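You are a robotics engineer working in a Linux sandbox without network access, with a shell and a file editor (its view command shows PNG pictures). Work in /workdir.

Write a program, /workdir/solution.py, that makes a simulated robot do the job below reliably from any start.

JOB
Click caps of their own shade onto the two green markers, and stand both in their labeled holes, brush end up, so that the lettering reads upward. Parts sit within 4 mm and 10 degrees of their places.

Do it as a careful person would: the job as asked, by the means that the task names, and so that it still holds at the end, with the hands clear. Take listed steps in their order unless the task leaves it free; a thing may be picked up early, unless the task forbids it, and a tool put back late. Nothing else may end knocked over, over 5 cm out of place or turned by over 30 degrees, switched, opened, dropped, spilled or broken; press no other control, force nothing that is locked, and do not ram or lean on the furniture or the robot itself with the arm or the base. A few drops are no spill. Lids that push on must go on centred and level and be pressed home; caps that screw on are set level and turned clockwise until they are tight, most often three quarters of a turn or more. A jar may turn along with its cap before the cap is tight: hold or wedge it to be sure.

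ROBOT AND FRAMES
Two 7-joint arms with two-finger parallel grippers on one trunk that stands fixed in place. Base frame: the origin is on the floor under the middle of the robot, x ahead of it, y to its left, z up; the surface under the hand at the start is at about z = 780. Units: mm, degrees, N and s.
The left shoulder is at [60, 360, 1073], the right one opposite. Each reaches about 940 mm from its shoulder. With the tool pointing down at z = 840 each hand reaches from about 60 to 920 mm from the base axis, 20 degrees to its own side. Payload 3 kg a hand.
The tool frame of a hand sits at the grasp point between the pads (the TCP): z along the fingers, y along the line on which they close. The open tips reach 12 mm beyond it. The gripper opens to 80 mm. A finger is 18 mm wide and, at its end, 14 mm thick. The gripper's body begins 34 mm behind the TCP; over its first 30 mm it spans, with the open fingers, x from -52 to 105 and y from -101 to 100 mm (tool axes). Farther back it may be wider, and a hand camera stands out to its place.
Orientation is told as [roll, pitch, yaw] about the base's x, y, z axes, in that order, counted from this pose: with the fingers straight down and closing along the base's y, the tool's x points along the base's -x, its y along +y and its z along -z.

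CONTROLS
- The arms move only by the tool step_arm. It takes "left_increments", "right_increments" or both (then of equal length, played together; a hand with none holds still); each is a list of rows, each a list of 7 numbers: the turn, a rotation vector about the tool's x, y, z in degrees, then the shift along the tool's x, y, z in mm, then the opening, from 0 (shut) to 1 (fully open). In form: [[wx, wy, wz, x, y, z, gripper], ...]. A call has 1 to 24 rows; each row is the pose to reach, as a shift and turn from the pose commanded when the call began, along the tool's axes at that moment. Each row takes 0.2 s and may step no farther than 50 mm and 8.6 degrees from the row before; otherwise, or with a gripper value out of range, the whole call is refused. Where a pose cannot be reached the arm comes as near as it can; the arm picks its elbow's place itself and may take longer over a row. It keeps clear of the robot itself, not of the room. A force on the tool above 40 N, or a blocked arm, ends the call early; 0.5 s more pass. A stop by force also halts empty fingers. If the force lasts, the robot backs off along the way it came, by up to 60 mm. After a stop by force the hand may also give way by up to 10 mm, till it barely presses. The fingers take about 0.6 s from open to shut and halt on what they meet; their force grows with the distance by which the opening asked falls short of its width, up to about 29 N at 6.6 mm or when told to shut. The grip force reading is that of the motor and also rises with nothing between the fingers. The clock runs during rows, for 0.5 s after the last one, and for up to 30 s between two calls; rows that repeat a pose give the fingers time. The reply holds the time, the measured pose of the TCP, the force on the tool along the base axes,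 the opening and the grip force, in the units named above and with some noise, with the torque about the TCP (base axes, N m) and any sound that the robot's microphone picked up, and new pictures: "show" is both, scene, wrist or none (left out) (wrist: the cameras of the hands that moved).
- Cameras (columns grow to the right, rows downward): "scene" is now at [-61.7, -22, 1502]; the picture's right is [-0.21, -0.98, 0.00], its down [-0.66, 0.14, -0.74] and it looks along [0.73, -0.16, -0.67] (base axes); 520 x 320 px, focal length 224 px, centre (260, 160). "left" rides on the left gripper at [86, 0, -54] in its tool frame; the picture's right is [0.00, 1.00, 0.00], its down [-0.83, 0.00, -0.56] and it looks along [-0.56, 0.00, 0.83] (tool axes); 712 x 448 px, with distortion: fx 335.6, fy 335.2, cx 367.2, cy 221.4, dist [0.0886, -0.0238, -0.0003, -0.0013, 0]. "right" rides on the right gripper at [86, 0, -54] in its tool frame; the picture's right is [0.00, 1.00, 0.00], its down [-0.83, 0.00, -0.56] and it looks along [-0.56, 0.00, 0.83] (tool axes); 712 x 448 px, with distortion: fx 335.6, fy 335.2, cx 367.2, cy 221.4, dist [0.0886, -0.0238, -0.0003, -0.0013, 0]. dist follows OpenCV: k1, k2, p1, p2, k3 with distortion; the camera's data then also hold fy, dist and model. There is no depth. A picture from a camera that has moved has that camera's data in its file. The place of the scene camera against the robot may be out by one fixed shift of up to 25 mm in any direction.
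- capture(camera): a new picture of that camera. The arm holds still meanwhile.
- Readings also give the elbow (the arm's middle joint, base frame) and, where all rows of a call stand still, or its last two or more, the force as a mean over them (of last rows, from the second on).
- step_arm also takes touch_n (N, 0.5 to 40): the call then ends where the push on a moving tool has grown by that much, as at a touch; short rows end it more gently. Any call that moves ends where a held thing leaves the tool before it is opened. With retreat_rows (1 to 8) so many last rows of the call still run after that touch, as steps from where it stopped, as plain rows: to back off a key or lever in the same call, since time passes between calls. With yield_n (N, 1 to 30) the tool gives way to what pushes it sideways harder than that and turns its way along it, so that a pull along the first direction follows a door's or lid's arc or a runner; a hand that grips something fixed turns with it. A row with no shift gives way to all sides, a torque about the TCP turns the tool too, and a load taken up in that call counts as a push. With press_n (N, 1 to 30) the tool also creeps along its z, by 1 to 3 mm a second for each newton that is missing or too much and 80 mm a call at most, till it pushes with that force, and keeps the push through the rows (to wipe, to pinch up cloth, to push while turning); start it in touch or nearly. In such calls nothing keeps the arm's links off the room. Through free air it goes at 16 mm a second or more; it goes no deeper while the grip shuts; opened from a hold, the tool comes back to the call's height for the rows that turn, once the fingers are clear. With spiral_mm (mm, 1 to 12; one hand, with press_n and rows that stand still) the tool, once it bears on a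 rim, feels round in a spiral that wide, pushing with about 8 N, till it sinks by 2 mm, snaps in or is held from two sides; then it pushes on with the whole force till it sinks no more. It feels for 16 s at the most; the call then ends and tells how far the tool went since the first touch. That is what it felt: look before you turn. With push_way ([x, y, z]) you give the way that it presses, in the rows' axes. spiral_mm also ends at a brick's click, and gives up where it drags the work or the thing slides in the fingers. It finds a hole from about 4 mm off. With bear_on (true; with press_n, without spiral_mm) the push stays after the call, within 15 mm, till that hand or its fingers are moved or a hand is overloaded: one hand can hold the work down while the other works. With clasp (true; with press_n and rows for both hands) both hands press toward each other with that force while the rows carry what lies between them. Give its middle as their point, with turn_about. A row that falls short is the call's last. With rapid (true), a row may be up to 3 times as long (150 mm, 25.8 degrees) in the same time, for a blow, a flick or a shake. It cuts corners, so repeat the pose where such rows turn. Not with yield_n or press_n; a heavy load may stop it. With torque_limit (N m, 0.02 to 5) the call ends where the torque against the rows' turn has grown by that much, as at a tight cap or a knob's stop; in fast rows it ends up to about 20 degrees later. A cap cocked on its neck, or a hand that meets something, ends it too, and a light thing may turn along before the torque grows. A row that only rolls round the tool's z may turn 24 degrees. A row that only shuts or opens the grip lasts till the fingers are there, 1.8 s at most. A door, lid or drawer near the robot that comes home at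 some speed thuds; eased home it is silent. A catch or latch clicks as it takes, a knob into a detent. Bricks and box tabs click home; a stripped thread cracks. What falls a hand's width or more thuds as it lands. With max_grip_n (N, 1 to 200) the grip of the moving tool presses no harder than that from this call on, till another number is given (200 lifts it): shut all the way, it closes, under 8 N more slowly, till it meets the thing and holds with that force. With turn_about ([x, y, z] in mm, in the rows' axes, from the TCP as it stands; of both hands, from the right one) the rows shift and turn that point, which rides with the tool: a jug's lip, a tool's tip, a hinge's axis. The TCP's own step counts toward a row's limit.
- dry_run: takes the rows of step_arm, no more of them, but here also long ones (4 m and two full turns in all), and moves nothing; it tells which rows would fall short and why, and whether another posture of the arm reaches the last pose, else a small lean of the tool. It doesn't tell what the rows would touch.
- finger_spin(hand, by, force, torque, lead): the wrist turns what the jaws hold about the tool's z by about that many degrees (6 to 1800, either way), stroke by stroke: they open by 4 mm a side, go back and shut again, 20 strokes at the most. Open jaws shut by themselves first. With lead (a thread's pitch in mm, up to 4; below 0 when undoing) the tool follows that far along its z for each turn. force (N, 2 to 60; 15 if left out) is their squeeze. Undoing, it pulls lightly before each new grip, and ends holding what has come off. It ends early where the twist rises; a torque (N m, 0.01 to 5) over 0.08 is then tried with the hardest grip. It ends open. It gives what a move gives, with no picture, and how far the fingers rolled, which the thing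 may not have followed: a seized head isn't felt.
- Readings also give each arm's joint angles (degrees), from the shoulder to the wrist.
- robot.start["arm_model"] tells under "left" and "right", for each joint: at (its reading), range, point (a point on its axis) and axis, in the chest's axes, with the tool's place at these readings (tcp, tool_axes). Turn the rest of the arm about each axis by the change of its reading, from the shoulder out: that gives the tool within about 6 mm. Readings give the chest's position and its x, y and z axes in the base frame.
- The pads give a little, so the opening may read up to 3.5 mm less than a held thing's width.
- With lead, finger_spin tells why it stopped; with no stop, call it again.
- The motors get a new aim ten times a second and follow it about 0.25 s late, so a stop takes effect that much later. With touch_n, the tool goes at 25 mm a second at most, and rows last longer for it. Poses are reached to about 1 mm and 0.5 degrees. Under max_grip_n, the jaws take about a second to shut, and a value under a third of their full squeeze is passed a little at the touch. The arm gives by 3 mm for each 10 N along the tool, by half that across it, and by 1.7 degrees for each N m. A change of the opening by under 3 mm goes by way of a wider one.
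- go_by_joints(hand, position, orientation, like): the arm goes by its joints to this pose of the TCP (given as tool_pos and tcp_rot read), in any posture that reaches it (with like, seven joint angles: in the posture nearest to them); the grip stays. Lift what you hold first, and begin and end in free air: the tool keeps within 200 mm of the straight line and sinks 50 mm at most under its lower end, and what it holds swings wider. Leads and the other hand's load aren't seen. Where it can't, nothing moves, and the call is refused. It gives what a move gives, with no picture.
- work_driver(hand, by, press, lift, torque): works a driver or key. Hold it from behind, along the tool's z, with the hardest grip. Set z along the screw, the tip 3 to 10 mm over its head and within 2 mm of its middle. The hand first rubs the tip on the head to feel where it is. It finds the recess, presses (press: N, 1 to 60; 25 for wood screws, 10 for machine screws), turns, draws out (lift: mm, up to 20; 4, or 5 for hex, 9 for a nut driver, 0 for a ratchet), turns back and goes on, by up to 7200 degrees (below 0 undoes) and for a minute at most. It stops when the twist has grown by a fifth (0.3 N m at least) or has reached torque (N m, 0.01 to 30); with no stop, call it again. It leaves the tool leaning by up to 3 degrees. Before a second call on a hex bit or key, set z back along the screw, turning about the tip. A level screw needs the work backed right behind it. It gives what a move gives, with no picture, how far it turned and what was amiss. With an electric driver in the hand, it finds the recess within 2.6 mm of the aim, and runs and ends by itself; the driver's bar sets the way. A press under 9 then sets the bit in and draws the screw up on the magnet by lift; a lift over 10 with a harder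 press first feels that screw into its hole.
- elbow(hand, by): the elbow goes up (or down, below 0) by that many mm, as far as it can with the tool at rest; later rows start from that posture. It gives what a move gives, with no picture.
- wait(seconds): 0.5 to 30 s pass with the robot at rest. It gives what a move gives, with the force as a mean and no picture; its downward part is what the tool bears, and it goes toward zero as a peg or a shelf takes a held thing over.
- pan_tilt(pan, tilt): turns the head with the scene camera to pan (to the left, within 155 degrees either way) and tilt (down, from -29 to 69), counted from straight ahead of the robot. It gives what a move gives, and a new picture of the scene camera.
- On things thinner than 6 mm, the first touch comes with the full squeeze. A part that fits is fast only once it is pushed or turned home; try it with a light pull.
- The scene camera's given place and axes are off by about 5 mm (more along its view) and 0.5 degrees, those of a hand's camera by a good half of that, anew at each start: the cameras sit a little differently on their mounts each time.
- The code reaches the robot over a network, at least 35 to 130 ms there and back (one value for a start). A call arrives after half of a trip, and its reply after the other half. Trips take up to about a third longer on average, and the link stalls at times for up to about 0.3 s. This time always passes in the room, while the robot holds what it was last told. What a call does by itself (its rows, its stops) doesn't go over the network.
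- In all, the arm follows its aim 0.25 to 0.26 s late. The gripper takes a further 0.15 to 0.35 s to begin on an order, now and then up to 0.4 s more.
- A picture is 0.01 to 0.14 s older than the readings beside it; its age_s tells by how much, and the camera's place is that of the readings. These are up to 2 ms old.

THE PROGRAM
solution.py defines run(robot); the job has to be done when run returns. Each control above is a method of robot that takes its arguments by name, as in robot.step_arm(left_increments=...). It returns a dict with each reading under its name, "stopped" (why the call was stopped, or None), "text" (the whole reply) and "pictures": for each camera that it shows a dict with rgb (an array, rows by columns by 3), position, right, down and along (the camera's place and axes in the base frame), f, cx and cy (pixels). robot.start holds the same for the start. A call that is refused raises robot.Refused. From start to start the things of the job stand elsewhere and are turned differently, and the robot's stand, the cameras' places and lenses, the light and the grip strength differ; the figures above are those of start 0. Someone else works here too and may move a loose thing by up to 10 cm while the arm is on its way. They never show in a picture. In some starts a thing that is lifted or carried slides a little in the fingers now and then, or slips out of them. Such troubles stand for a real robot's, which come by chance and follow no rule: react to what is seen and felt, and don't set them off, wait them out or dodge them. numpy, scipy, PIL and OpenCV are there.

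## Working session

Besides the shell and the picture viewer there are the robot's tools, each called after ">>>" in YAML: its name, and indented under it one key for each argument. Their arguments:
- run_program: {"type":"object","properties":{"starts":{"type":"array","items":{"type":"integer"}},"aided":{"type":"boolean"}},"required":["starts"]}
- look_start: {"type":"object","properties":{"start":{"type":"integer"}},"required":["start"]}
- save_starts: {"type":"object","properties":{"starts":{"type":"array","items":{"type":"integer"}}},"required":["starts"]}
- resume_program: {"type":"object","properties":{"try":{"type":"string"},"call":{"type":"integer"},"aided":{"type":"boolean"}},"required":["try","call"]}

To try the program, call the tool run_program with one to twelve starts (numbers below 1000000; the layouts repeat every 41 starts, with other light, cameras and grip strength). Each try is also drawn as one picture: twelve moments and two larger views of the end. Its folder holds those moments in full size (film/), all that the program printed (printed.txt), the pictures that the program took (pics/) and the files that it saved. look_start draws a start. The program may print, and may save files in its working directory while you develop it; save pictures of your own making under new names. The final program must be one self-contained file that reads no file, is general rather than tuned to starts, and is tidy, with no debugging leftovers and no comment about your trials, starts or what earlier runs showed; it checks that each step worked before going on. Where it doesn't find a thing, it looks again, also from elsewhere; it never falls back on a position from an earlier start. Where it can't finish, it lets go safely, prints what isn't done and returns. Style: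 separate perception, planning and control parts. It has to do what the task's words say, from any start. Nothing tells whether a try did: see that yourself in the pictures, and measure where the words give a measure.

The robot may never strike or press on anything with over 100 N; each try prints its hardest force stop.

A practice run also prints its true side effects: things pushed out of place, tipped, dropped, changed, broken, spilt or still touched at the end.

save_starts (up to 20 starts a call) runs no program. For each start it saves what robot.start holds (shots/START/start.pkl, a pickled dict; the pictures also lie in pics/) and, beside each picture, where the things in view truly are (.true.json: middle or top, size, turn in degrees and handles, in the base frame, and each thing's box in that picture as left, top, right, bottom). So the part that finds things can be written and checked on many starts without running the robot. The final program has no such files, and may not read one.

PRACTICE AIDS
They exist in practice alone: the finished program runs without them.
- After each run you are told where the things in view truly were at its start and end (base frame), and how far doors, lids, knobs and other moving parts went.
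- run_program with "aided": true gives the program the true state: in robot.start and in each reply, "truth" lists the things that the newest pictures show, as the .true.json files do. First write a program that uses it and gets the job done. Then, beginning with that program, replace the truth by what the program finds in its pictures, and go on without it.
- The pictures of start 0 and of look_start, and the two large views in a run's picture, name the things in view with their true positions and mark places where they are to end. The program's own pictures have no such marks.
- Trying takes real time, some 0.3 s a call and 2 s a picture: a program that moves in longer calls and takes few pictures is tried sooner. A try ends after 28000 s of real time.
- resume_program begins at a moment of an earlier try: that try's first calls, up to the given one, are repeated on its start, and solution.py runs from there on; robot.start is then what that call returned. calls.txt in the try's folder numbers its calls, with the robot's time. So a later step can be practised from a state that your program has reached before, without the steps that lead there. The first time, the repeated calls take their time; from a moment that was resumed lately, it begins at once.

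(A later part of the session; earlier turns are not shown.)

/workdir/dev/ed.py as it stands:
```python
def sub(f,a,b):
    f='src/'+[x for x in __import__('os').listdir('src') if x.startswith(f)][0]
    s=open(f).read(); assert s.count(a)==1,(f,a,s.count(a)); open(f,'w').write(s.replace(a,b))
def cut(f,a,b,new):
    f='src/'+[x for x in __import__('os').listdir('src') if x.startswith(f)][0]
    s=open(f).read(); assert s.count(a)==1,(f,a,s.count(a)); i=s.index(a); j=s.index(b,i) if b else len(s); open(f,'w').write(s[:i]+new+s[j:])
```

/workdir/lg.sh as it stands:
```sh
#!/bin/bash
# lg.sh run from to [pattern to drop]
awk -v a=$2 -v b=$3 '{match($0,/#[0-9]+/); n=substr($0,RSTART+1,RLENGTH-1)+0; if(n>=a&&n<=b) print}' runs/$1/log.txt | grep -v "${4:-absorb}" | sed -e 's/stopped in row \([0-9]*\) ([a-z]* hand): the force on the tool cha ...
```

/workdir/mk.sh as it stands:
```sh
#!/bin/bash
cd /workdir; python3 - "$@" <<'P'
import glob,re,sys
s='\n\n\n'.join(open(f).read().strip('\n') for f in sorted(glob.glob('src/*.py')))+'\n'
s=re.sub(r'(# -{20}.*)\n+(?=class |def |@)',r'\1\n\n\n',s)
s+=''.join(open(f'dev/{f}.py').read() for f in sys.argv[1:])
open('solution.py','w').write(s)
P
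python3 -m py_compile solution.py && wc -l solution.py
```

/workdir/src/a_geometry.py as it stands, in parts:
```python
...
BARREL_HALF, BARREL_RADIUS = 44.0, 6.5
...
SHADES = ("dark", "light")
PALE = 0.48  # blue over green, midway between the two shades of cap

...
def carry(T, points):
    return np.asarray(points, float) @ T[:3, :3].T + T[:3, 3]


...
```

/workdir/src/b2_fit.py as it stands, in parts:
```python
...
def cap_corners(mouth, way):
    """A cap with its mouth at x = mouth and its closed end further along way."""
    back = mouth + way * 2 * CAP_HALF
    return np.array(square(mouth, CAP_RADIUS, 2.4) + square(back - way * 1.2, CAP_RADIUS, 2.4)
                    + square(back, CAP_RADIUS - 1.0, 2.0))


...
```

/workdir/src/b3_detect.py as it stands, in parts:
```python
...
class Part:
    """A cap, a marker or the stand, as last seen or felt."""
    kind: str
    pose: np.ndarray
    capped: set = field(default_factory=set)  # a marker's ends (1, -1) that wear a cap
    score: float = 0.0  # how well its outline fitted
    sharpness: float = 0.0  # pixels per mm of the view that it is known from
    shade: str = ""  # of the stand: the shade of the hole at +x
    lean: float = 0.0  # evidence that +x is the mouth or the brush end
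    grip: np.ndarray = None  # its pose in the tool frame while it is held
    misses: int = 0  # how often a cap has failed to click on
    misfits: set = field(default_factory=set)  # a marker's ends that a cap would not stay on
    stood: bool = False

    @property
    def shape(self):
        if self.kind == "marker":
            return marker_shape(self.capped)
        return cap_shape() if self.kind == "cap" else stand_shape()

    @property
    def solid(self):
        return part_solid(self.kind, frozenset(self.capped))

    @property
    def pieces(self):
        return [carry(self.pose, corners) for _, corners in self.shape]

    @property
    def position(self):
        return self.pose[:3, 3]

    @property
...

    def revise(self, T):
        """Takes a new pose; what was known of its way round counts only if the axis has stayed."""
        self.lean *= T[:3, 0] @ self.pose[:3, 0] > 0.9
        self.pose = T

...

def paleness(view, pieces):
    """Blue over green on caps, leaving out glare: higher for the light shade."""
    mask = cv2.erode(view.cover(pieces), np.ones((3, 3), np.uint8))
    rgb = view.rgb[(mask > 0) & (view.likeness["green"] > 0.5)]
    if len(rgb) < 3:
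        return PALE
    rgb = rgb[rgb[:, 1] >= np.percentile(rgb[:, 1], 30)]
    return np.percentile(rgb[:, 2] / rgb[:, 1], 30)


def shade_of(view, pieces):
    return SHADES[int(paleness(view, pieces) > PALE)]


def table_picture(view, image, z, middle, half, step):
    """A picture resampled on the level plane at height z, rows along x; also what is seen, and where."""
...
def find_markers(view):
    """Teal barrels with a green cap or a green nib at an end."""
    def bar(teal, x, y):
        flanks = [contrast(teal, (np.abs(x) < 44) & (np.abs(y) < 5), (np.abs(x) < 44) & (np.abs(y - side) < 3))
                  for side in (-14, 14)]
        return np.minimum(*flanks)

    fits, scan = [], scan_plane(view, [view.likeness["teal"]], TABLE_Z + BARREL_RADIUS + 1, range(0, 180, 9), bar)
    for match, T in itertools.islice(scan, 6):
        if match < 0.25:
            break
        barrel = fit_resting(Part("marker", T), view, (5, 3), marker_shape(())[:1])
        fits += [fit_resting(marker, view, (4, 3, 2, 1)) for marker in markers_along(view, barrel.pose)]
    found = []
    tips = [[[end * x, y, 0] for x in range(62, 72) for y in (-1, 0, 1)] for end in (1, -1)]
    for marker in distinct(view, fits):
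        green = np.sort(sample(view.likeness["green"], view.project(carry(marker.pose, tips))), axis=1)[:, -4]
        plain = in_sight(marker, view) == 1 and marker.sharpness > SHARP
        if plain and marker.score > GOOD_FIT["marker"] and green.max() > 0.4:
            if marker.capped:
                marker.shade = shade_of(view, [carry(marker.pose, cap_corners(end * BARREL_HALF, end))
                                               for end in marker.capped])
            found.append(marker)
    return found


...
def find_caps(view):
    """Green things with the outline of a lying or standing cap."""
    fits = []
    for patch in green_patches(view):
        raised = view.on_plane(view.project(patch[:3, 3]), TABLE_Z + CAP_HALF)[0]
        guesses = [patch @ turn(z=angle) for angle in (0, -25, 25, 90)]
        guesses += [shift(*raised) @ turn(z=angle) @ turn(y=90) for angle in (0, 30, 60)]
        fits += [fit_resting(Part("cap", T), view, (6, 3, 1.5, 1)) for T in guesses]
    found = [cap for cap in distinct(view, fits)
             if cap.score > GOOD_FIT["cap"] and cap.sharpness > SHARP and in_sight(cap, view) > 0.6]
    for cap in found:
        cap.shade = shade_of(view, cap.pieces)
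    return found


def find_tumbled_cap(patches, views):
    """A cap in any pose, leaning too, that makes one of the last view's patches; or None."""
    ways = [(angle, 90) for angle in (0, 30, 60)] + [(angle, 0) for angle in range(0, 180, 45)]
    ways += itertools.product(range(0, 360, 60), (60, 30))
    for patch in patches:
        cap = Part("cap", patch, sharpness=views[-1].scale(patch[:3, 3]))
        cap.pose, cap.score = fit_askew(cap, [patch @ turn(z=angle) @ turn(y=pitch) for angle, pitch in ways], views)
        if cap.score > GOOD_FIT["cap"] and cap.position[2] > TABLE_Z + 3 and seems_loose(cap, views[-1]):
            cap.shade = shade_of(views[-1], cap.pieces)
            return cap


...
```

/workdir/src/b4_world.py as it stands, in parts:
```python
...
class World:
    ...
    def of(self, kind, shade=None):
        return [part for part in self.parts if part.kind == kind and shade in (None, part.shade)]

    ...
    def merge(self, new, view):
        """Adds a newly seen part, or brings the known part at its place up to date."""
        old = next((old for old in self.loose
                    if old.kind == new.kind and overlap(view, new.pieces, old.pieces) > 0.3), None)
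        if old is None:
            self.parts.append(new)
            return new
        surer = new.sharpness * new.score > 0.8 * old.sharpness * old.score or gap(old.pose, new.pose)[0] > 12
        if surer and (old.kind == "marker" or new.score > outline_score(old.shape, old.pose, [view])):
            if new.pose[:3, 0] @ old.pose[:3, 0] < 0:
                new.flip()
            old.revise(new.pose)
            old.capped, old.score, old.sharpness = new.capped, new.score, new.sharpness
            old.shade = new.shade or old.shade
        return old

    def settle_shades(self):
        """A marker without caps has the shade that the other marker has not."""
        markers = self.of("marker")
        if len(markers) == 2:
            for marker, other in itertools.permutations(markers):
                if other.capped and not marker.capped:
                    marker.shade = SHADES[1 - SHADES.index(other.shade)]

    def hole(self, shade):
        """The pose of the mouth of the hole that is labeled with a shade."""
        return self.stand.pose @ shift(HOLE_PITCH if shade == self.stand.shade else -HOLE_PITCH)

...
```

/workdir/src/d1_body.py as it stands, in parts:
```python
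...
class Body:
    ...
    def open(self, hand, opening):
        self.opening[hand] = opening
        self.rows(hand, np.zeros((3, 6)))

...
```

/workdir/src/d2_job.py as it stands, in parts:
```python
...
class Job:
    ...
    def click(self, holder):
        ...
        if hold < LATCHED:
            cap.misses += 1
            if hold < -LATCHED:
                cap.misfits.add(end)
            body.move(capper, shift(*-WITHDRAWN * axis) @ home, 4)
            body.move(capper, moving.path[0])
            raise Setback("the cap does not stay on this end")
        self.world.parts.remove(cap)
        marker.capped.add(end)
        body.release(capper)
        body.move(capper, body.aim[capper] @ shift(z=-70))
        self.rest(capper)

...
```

```bash
cd /workdir; cp -r src old/src_28; grep -n "shade_of\|paleness\|\.shade = \|PALE" src/*.py; python3 - <<'P'
exec(open('dev/ed.py').read())
sub('a_','PALE = 0.48 ','PALE = 0.49 ')
sub('b3','''    shade: str = ""  # of the stand: the shade of the hole at +x
''','''    shade: str = ""  # of the stand: the shade of the hole at +x
    tints: tuple = ()  # how pale its caps were in each view
''')
sub('b3','''    def revise(self, T):''','''    @property
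    def paleness(self):
        return np.median(self.tints or PALE)

    def add_tints(self, *tints):
        """The shade is told from all views together, since glare can make one of them too pale."""
        self.tints += tints
        if self.tints:
            self.shade = SHADES[int(self.paleness > PALE)]

    def revise(self, T):''')
sub('b3','def paleness(view, pieces):','def tint(view, pieces):')
sub('b3','''def shade_of(view, pieces):
    return SHADES[int(paleness(view, pieces) > PALE)]


''','')
sub('b3','''                marker.shade = shade_of(view, [carry(marker.pose, cap_corners(end * BARREL_HALF, end))
                                               for end in marker.capped])
''','''                marker.add_tints(tint(view, [carry(marker.pose, cap_corners(end * BARREL_HALF, end))
                                             for end in marker.capped]))
''')
sub('b3','cap.shade = shade_of(view, cap.pieces)','cap.add_tints(tint(view, cap.pieces))')
sub('b3','cap.shade = shade_of(views[-1], cap.pieces)','cap.add_tints(tint(views[-1], cap.pieces))')
sub('b4','''            old.shade = new.shade or old.shade
        return old
''','''        old.add_tints(*new.tints)
        if old.kind == "marker" and not old.capped:
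            old.tints = ()
        return old
''')
cut('b4','    def settle_shades','    def hole','''    def settle_shades(self):
        """Of two markers the paler is the light one; one without caps has the shade that is left."""
        markers = self.of("marker")
        if len(markers) == 2 and any(marker.tints for marker in markers):
            for marker, shade in zip(sorted(markers, key=lambda marker: marker.paleness), SHADES):
                marker.shade = shade

''')
sub('d2','''        marker.capped.add(end)
''','''        marker.capped.add(end)
        marker.tints += cap.tints
''')
P
grep -n "shade_of\|paleness\|\.shade = \|PALE" src/*.py; cat src/c2_plan.py
```

```text
src/a_geometry.py:34:PALE = 0.48  # blue over green, midway between the two shades of cap
src/b3_detect.py:133:def paleness(view, pieces):
src/b3_detect.py:138:        return PALE
src/b3_detect.py:143:def shade_of(view, pieces):
src/b3_detect.py:144:    return SHADES[int(paleness(view, pieces) > PALE)]
src/b3_detect.py:231:                marker.shade = shade_of(view, [carry(marker.pose, cap_corners(end * BARREL_HALF, end))
src/b3_detect.py:264:        cap.shade = shade_of(view, cap.pieces)
src/b3_detect.py:276:            cap.shade = shade_of(views[-1], cap.pieces)
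src/b3_detect.py:302:    stand.shade = SHADES[int(reds[0] > reds[1])]
src/b4_world.py:106:            old.shade = new.shade or old.shade
src/b4_world.py:115:                    marker.shade = SHADES[1 - SHADES.index(other.shade)]
src/a_geometry.py:34:PALE = 0.49  # blue over green, midway between the two shades of cap
src/b3_detect.py:51:    def paleness(self):
src/b3_detect.py:52:        return np.median(self.tints or PALE)
src/b3_detect.py:58:            self.shade = SHADES[int(self.paleness > PALE)]
src/b3_detect.py:149:        return PALE
src/b3_detect.py:309:    stand.shade = SHADES[int(reds[0] > reds[1])]
src/b4_world.py:115:            for marker, shade in zip(sorted(markers, key=lambda marker: marker.paleness), SHADES):
src/b4_world.py:116:                marker.shade = shade

# ---------------------------------------------------------------- planning: paths for the hands

HEADROOM = 75.0, 130.0  # how far a travelling hand stays above the flat things round the work, and above the rest
FINGERTIPS = np.array([[x, y, 12] for x in (-9, 9) for y in (-1, 1)], float)
HOVER = 75.0
HOP = 70.0
SLACK = 35.0
VERGE = 160.0  # bare table between the front of the work and the edge
RELEASE = 13.0  # how much the fingers part to let go
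TOPPLING = 38.0
STANDING_GRIP = 32.0, 30.0  # from the marker's middle toward the brush end; the tool's lean that way
READY = NIB_END + 10 - BARREL_HALF  # a cap this far from its seat is clear of the nib
WITHDRAWN = 62.0  # and this far, it is quite free of the marker
ABOVE_HOLE = HOLE_DEPTH + 25  # a marker this far above its place is clear of the stand


class Setback(Exception):
    """A step did not work out; the job goes on from what is then seen."""


@dataclass
class Plan:
    """A path of tool poses, the posture to begin it in, and what else was chosen with it."""
    hand: str
    path: list
    joints: np.ndarray
    cost: float
    choice: object = None


def seat(end, away=0.0):
    """The pose of a cap on one end of a marker, in the marker's frame."""
    return shift(end * (BARREL_HALF + CAP_HALF + away)) @ turn(z=90 + 90 * end)


def slanted(slant, azimuth):
    """The direction that is slant degrees from straight down, toward an azimuth."""
    return (turn(z=azimuth) @ turn(y=-slant))[:3, :3] @ -UP


def heading(vector):
    return np.degrees(np.arctan2(vector[1], vector[0]))


def grips(part, purpose):
    """Tool poses that put the pads on two flat sides of a part, each with what speaks against it."""
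    if part.upright:
        top = carry(part.pose, [np.sign(part.pose[2, 0]) * (CAP_HALF - 8), 0, 0])
        for roll, tilt in itertools.product((0, 90, 180, 270), (0, 12, -12)):
            side = (part.pose @ turn(x=roll))[:3, 1] * [1, 1, 0]
            yield abs(tilt) / 3, frame(top, side, -UP) @ turn(y=tilt)
        return
    axis = unit(part.pose[:3, 0] * [1, 1, 0])
    if purpose == "stand":
        offset, tilt = STANDING_GRIP
        ways = [(0, -1, offset, tilt, 0), (3, -1, offset - 8, tilt, 0), (3, -1, offset, tilt - 7, 0)]
    else:
        # A cap's mouth is best kept toward the camera; a marker's only open end, away from it and near the fingers.
        better = 1 if part.kind == "cap" else sum(part.capped)
        middle = 0 if part.kind == "cap" else -18 * better
        offsets = (-4, 0, 4) if part.kind == "cap" else range(-36, 37, 6)
        ways = [(6 * (way == -better) + abs(offset - middle) / 3 + abs(tilt) / 6 + abs(lean), way, offset, tilt, lean)
                for way in (1, -1) for offset in offsets for tilt in (0, -12, 12, 22, 32)
                for lean in ((0, -9, 9) if offset == middle else (0,))]
    for cost, way, offset, tilt, lean in ways:
        yield cost, frame(part.position + offset * axis, way * axis, -UP) @ turn(x=lean) @ turn(y=tilt) @ shift(z=-6)
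    if purpose == "move" and part.kind == "cap":
        for way, offset, tilt in itertools.product((1, -1), (0, 3, 6), (12, 22)):
            endways = frame(part.position, way * np.cross(axis, UP), -UP)
            yield 15 + offset, endways @ shift(-offset) @ turn(y=tilt) @ shift(z=-6)


class Planner:
    """Chooses poses and routes that the arms reach and that keep clear of what is known."""

    def __init__(self, start, body, world):
        self.arms = {hand: Arm(start, hand) for hand in HANDS}
        self.body, self.world = body, world
        self.shunned = []  # grasps that met something or caught nothing
        self.random = np.random.default_rng(0)

    def points(self, hand, opening=None):
        """Points on a hand and its load, in the tool frame; a marker counts as far as it may have slid."""
        points = hand_solid(round(self.body.width(hand) if opening is None else opening)).points
        load = self.body.load[hand]
        slides = () if load is None else (0,) if load.kind == "cap" else (-SLACK, SLACK)
        return np.vstack([points] + [carry(load.grip @ shift(slide), load.solid.points) for slide in slides])

    def clearance(self, points, but=None):
        """The least distance from points to the resting parts."""
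        return min([FAR] + [part.solid.distance(part.pose, points) for part in self.world.resting if part is not but])

    def elbow_room(self, hand, points, limbs=None):
        """The least distance from points of one hand, and from its arm if given, to the other arm and its load."""
        other = OTHER[hand]
        their_limbs = self.arms[other].limbs(self.body.joints(other)[None])[0]
        load, tool = self.body.load[other], self.body.tool(other)
        rooms = [hand_solid(round(self.body.width(other))).distance(tool, points),
                 cdist(points, their_limbs).min() - LIMB_RADIUS]
        if load:
            rooms.append(load.solid.distance(load.pose, points))
        if limbs is not None:
            rooms += [cdist(limbs, their_limbs).min() - 2 * LIMB_RADIUS,
                      cdist(limbs, carry(tool, self.points(other))).min() - LIMB_RADIUS]
        return min(rooms)

    def is_in_the_way(self, plan):
        """Whether the other arm is too near to where a plan begins."""
        limbs = self.arms[plan.hand].limbs(plan.joints[None])[0]
        return self.elbow_room(plan.hand, carry(plan.path[0], self.points(plan.hand)), limbs) < FAR

    def headroom(self, points):
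        """By how much the lowest of some points clears what may stand on the table."""
        flat, front = False, self.world.front
        if front is not None:
            flat = (points[:, 0] < front[0] + 290) & ((points[:, 1] - front[1]) * np.sign(front[1]) < 170)
        return (points[:, 2] - TABLE_Z - np.where(flat, *HEADROOM)).min()

    def raised(self, hand, T, opening=None):
        return shift(z=max(-self.headroom(carry(T, self.points(hand, opening))), 0)) @ T

    def best(self, hand, options):
        """The cheapest of the options (cost, path, choice) that the arm can follow, or None."""
        options, plans = sorted(options, key=lambda option: option[0]), []
        while options and not any(plan.cost < options[0][0] + 3 for plan in plans):
            batch, options = options[:16], options[16:]
            joints, strains = self.arms[hand].follow([path for _, path, _ in batch], self.body.joints(hand))
            plans += [Plan(hand, path, first, cost + strain, choice)
                      for (cost, path, choice), first, strain in zip(batch, joints, strains) if np.isfinite(strain)]
        return min(plans, key=lambda plan: plan.cost, default=None)

    def route(self, hand, goal, passed_over=0):
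        """Postures to go through, by the joints, to a goal posture, or None. The first few routes may be passed over.

        A load is kept well in from the table's edge, if that can be done.
        """
        arm, now = self.arms[hand], self.body.joints(hand)
        ends = np.array([now, goal])
        high, strain = arm.solve(shift(z=100) @ arm.forward(ends)[0], ends, 15)
        first, last = ([q] if np.isfinite(s) else [] for q, s in zip(high, strain))
        hub = [self.rest(hand, height=320).joints]
        asides = np.clip(ends.mean(0) + self.random.normal(0, 20, (30, 7)), arm.low + 10, arm.high - 10)
        detours = [[aside] for aside in asides] + [first + [aside] + last for aside in asides]
        routes = [[now, *stops, goal] for stops in ([], first, last, first + last, hub, first + hub + last, *detours)]
        routes.sort(key=lambda stops: sum(arm.distance(a, b) + 60 for a, b in zip(stops, stops[1:])))
        brinks = ([self.world.front[0], self.world.front[0] - 50] if self.body.load[hand] else []) + [-np.inf]
        clear = (stops for brink in brinks for stops in routes if self.is_clear(hand, stops, brink))
        for stops in itertools.islice(clear, passed_over, None):
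            return np.vstack([self.hops(hand, a, b) for a, b in zip(stops, stops[1:])])

    def hops(self, hand, start, end):
        """Postures from one to another; with a load they lie close together, so that it is never swung fast."""
        length = self.arms[hand].distance(start, end) if self.body.load[hand] else 0
        return np.linspace(start, end, 2 + int(max(np.abs(end - start).max() / 130, length / HOP)))[1:]

    def is_clear(self, hand, stops, brink):
        """Whether a route keeps off the table, the parts and the other arm, with the tool's x beyond a brink."""
        postures = np.vstack([np.linspace(a, b, 3 + int(np.abs(a - b).max() / 8)) for a, b in zip(stops, stops[1:])])
        points, margins = self.points(hand), []
        for T, limbs in zip(self.arms[hand].forward(postures)[0], self.arms[hand].limbs(postures)):
            at = carry(T, points)
            margins.append([self.headroom(at) + 15, self.headroom(limbs) - 55, self.clearance(at) - 30,
                            self.elbow_room(hand, at, limbs) - 40, T[0, 3] - brink])
        margins = np.array(margins)
        return np.all(margins > np.minimum(margins[[0, -1]].min(0), 0) - 5)

    def rest(self, hand, height=None):
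        """Where a hand waits: over the table, out to its own side; with a load, lower and farther in."""
        inward, usual = (55, 110) if self.body.load[hand] else (-10, 220)
        x, y = self.body.tool(hand)[0, 3], 420
        if self.world.front is not None:
            x, y = self.world.front[0] + inward, max(y, SIDE[hand] * self.world.front[1] + 220)
        T = pose((x, SIDE[hand] * y, TABLE_Z + (height or usual)), TOOL_DOWN)
        return self.best(hand, [(0, [self.raised(hand, T)], None)])

    def viewpoint(self, hand, target, distance, slant, azimuth, rolls=range(0, 360, 30)):
        """A pose from which the hand's camera looks at a target, about in the wished direction."""
        options, points = [], self.points(hand)
        around = target + np.array([[x, y, 0] for x in (-12, 12) for y in (-12, 12)])
        stands = [stand for stand in self.world.of("stand") if np.linalg.norm((target - stand.position)[:2]) > 25]
        wish = frame((0, 0, 0), turn(z=azimuth - 90)[:3, 0], slanted(slant, azimuth))
        for (a, b), roll in itertools.product(((0, 0), (15, 0), (-15, 0), (0, 15), (0, -15)), rolls):
            camera = shift(*target) @ wish @ turn(a, b) @ turn(z=roll) @ shift(z=-distance) @ turn(x=-6)
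            T = camera @ inverse(self.body.mount[hand])
            at = carry(T, points)
            if at[:, 2].min() > TABLE_Z + 50 and self.clearance(at) > 20 and self.elbow_room(hand, at) > 40:
                hidden = sum(stand.solid.hides(stand.pose, camera[:3, 3], around).mean() for stand in stands)
                options.append((3 * (a != b) + 3 * (1 + T[2, 2]) + 20 * hidden, [self.raised(hand, T), T], None))
        return self.best(hand, options)

    def grasp(self, hand, part, purpose="cap"):
        """A way to pick up a resting part, in order to "cap", "stand" or "move" it.

        The choice is the width that is gripped and how far the fingers open for it.
        """
        options = []
        for cost, T in grips(part, purpose):
            width = 2 * (CAP_HALF if abs(T[:3, 1] @ part.pose[:3, 0]) > 0.7 else BARREL_RADIUS)
            for play in (19, 11, 5):
                opening = round(width + play)
                if not part.upright:
                    tips = carry(T, FINGERTIPS * [1, opening / 2 + 14, 1])
                    T = shift(z=max(part.position[2] - BARREL_RADIUS, TABLE_Z - 1) + 1.2 - tips[:, 2].min()) @ T
                at = carry(T, hand_solid(opening).points)
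                room = self.clearance(at, part)
                failures = sum(gap(T, bad)[0] < 8 and opening >= wide for bad, wide in self.shunned)
                if room > -1 and at[:, 2].min() > TABLE_Z - 3 and failures < 2:
                    above = shift(z=HOVER) @ T
                    options.append((cost + (19 - play) / 5 + 20 * ramp(room, 8, 0) ** 2 + 15 * failures,
                                    [self.raised(hand, above, opening), above, T], (width, opening)))
                if room > 8 and not failures:
                    break
        return self.best(hand, options)

    def neighbours(self, part):
        """The loose parts that lie near a part, the nearest first."""
        points = carry(part.pose, part.solid.points)
        rooms = {other: other.solid.distance(other.pose, points) for other in self.world.loose if other is not part}
        return sorted((other for other in rooms if rooms[other] < 35), key=rooms.get)

    def meeting(self, holder, end):
        """Paths on which one hand holds a marker still and the other puts its cap on one end.

        The second's choice is the cap's pose on the marker, with the showings that go before.
        """
        capper, plans = OTHER[holder], []
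        options = sorted(self.meetings(holder, end), key=lambda option: option[0])
        while options and not any(still.cost < options[0][0] + 6 for still, _ in plans):
            (costs, paths, choices), options = zip(*options[:32]), options[32:]
            held, holding = self.arms[holder].follow([path[:1] for path in paths], self.body.joints(holder))
            moved, moving = self.arms[capper].follow([path[1:] for path in paths], self.body.joints(capper))
            costs = holding + moving + costs
            plans += [(Plan(holder, paths[k][:1], held[k], costs[k]),
                       Plan(capper, paths[k][1:], moved[k], costs[k], choices[k]))
                      for k in np.flatnonzero(np.isfinite(costs))]
        return min(plans, key=lambda pair: pair[0].cost, default=None)

    def meetings(self, holder, end):
        """All ways for the hands to meet, as low as they can: a cost, the poses of both hands and a choice."""
        capper = OTHER[holder]
        marker, cap = self.body.load[holder], self.body.load[capper]
        skins = {hand: self.points(hand) for hand in HANDS}
        for roll in (0, 90, 180, 270):
            seated = seat(end) @ turn(x=roll)
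            home, ready = (marker.grip @ seated @ shift(-away) @ inverse(cap.grip) for away in (0, READY))
            hub = ready @ shift(z=-70)
            room = min(hand_solid(14).distance(np.eye(4), carry(T, hand_solid(26).points))
                       for T in (hub, ready, home, home @ shift(z=-60)))
            showings = room > 8 and self.showings(holder, end, hub)
            if not showings:
                continue
            steps = [hub, *(T for _, T in showings), ready, home]
            swept = np.vstack([skins[holder]] + [carry(step, skins[capper]) for step in steps])
            for place in self.meeting_places():
                T = place @ inverse(marker.grip @ seated)
                if all(SIDE[hand] * P[1, 2] < 0.3 and P[2, 2] < 0.4 for hand, P in ((holder, T), (capper, T @ home))):
                    T = shift(z=-self.headroom(carry(T, swept))) @ T
                    path = [T] + [T @ step for step in steps]
                    if self.clearance(carry(T, swept)) > 15:
                        yield 10 * ramp(room, 25, 8) + self.awkwardness(holder, path), path, (seated, showings)

    def awkwardness(self, holder, path):
        """What speaks against a meeting: cameras looking up, wrists near the trunk, and a cap that,
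        if it were let fall, would strike the marker or bounce far toward the table's edge.
        """
        capper = OTHER[holder]
        tools = {holder: path[0], capper: path[-1]}
        looks_up = max((tool @ self.body.mount[hand])[2, 2] for hand, tool in tools.items())
        points_ahead = max(tool[0, 2] for tool in tools.values())
        caps = np.array(path[1:]) @ self.body.load[capper].grip
        x, _, z = (caps[:, :3, 3] - self.world.front).T
        return (4 * ramp(looks_up, 0, 0.8) + 10 * ramp(points_ahead, 0.5, 1)
                + 20 * np.mean(z / (x + VERGE)) + 5 * ramp(caps[-1, 2, 0], 0, -1))

    def showings(self, holder, end, hub):
        """Poses of the capping hand, in the holding hand's frame, from which each hand's camera sees the
        other's load from the right and from the left; each with that camera. All lie straight from a hub.
        """
        body, capper, found = self.body, OTHER[holder], []
        moving = self.points(capper)
        fixed = [(hand_solid(14), np.eye(4)), (body.load[holder].solid, body.load[holder].grip)]
        for camera, side in itertools.product((capper, holder), (-1, 1)):
            part, own, options = body.load[OTHER[camera]], body.load[camera], []
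            points = carry(part.grip, part.solid.points[::3])
            middle = carry(part.grip, [25 * end * (part.kind == "marker"), 0, 0])
            for bearing, rise, depth in itertools.product((0.4, 0.7), (-0.35, 0, 0.35), (90, 120, 150, 180)):
                target = carry(body.mount[camera], depth * np.array([side * bearing, rise, 1]))
                R = hub[:3, :3] if camera == holder else hub[:3, :3].T
                shown = pose(target - R @ middle, R)
                view = copy.copy(body.lens[camera])
                view.camera = body.mount[camera]
                view.screens = [(hand_solid(13), np.eye(4)), (own.solid, own.grip), (hand_solid(13), shown)]
                aside = abs(unit(target - view.camera[:3, 3]) @ R[:, 1])
                merit = view.shows(carry(shown, points)).mean() * aside * view.scale(target)
                options.append((merit, shown if camera == holder else inverse(shown)))
            for merit, T in sorted(options, key=lambda option: -option[0]):
                if merit > 0.15 and all(solid.distance(where, carry(between(hub, T, share), moving)) > 12
                                        for share in np.linspace(1, 0.15, 6) for solid, where in fixed):
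                    found.append((camera, T))
                    break
            else:
                return None
        return found

    def meeting_places(self):
        """Poses of a cap, between the arms and to one side of the stand, at which the hands may meet."""
        x, y, _ = self.world.front
        middle = shift(max(x + 90, 470), np.sign(y) * np.clip(abs(y) - 240, -80, 0))
        axes = [turn(z=yaw) @ turn(y=pitch) for yaw in range(0, 360, 45) for pitch in (-45, 0, 45)]
        return [middle @ axis @ turn(x=roll) for axis in axes + [turn(y=90), turn(y=-90)] for roll in range(0, 360, 30)]

    def laying(self, hand, clutter, stander):
        """A path that sets the hand's load on bare table, where the standing hand can take it up again.

        A cap that is held on end is set down leaning, so that it tips onto its side.
        The choice is the load as it is let go.
        """
        part, (points, foreign) = self.body.load[hand], clutter
        rest = min((turn(x=roll) for roll in (0, 90, 180, 270)), key=lambda R: (part.grip @ R.T)[2, 2])
        height = CAP_RADIUS
        if abs(part.grip[2, 0]) > 0.7 and part.kind == "cap":
            rest = turn(y=TOPPLING) @ pose(rotation=TOOL_DOWN @ part.grip[:3, :3])
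            height = -carry(rest, part.solid.points)[:, 2].min()
        own, length = self.points(hand, self.body.width(hand) + RELEASE), part.solid.points[:, 0].max()
        options = []
        for x, y, angle in itertools.product((35, 0, -35), range(-260, 1, 35), (0, 90, 180, 270)):
            spot = shift(*(self.world.front + [x, y, height])) @ turn(z=angle)
            under = np.all(np.abs(carry(inverse(spot), points)[:, :2]) < (length + 15, 30), 1)
            T = spot @ rest @ inverse(part.grip)
            room = self.clearance(carry(spot @ rest, part.solid.points))
            if room > 25 and self.clearance(carry(T, own)) > 10:
                cost = 60 * foreign[under].mean() + 10 * ramp(room, FAR, 25) + np.hypot(x, y + 110) / 50
                options.append((cost, [self.raised(hand, T), T], Part(part.kind, spot @ rest, part.capped)))
        if part.kind == "marker" and options:
            options = sorted(options, key=lambda option: option[0])[:32]
            again = [next(grips(lying, "stand"))[1] for _, _, lying in options]
            costs = self.arms[stander].follow([[T] for T in again], self.body.joints(stander))[1]
            costs += [20 * ramp(self.clearance(carry(T, hand_solid(32).points)), 8, 0) for T in again]
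            options = [(cost + min(more, 30), path, lying) for (cost, path, lying), more in zip(options, costs)]
        return self.best(hand, options)

    def standing(self, hand):
        """A path that brings a marker over its hole, brush end up, lowers it in and draws back.

        The choice is the marker's pose in the hole.
        """
        marker = self.body.load[hand]
        options = []
        for roll in (0, 90, 180, 270):
            stood = self.world.place(marker.shade) @ turn(x=roll)
            T = stood @ inverse(marker.grip)
            above = shift(z=ABOVE_HOLE) @ T
            path = [self.raised(hand, above), above, T, T @ shift(z=-55)]
            room = min(self.clearance(carry(P, hand_solid(26).points)) for P in path)
            if room > 1 and T[2, 2] < -0.3 and T[2, 3] > stood[2, 3] + 12:
                options.append((10 * ramp(room, 10, 0), path, stood))
        return self.best(hand, options)

    def watching(self, hand):
        """A pose from which a hand's camera sees the other hand's marker from the side, and the stand below it."""
        holding = self.body.tool(OTHER[hand])
        across = holding[:3, 1] * np.sign(holding[:3, 1] @ (holding[:3, 3] - self.arms[hand].points[0]))
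        azimuth = heading(across - 0.6 * unit(holding[:3, 2] * [1, 1, 0]))
        target = self.body.load[OTHER[hand]].position - 50 * UP
        return self.viewpoint(hand, target, 260, 56, azimuth)
```

```bash
cd /workdir; ./mk.sh && python3 t_lint.py; ./mk.sh hook; cat sm.sh; ls runs | tail -5
```

```text
1968 solution.py
2 2 ------------------------------- geometry
2 2 -------------------- perception: cameras
2 2 ----------- perception: fitting outlines
2 1 ---------- perception: finding the parts
2 2 ----- perception: the state of the table
2 1 --------------------- planning: the arms
2 1 ---------- planning: paths for the hands
2 1 ------------- control: hands and cameras
2 1 ----------------------- control: the job
2062 solution.py
#!/bin/bash
# sm.sh run [from to]: the main events
./lg.sh $1 ${2:-0} ${3:-9999} "absorb\|  slide\|TOUCH\|force on the tool changed\|None \[\]\|measured <\|inspected" | sed -e 's/ s[-0-9.]* l[-0-9.]*//' -e 's/; the commanded pose is now the measured one//' | cut -c1-200
028_start30
028_start32
028_start33
028_start34
028_start35
```

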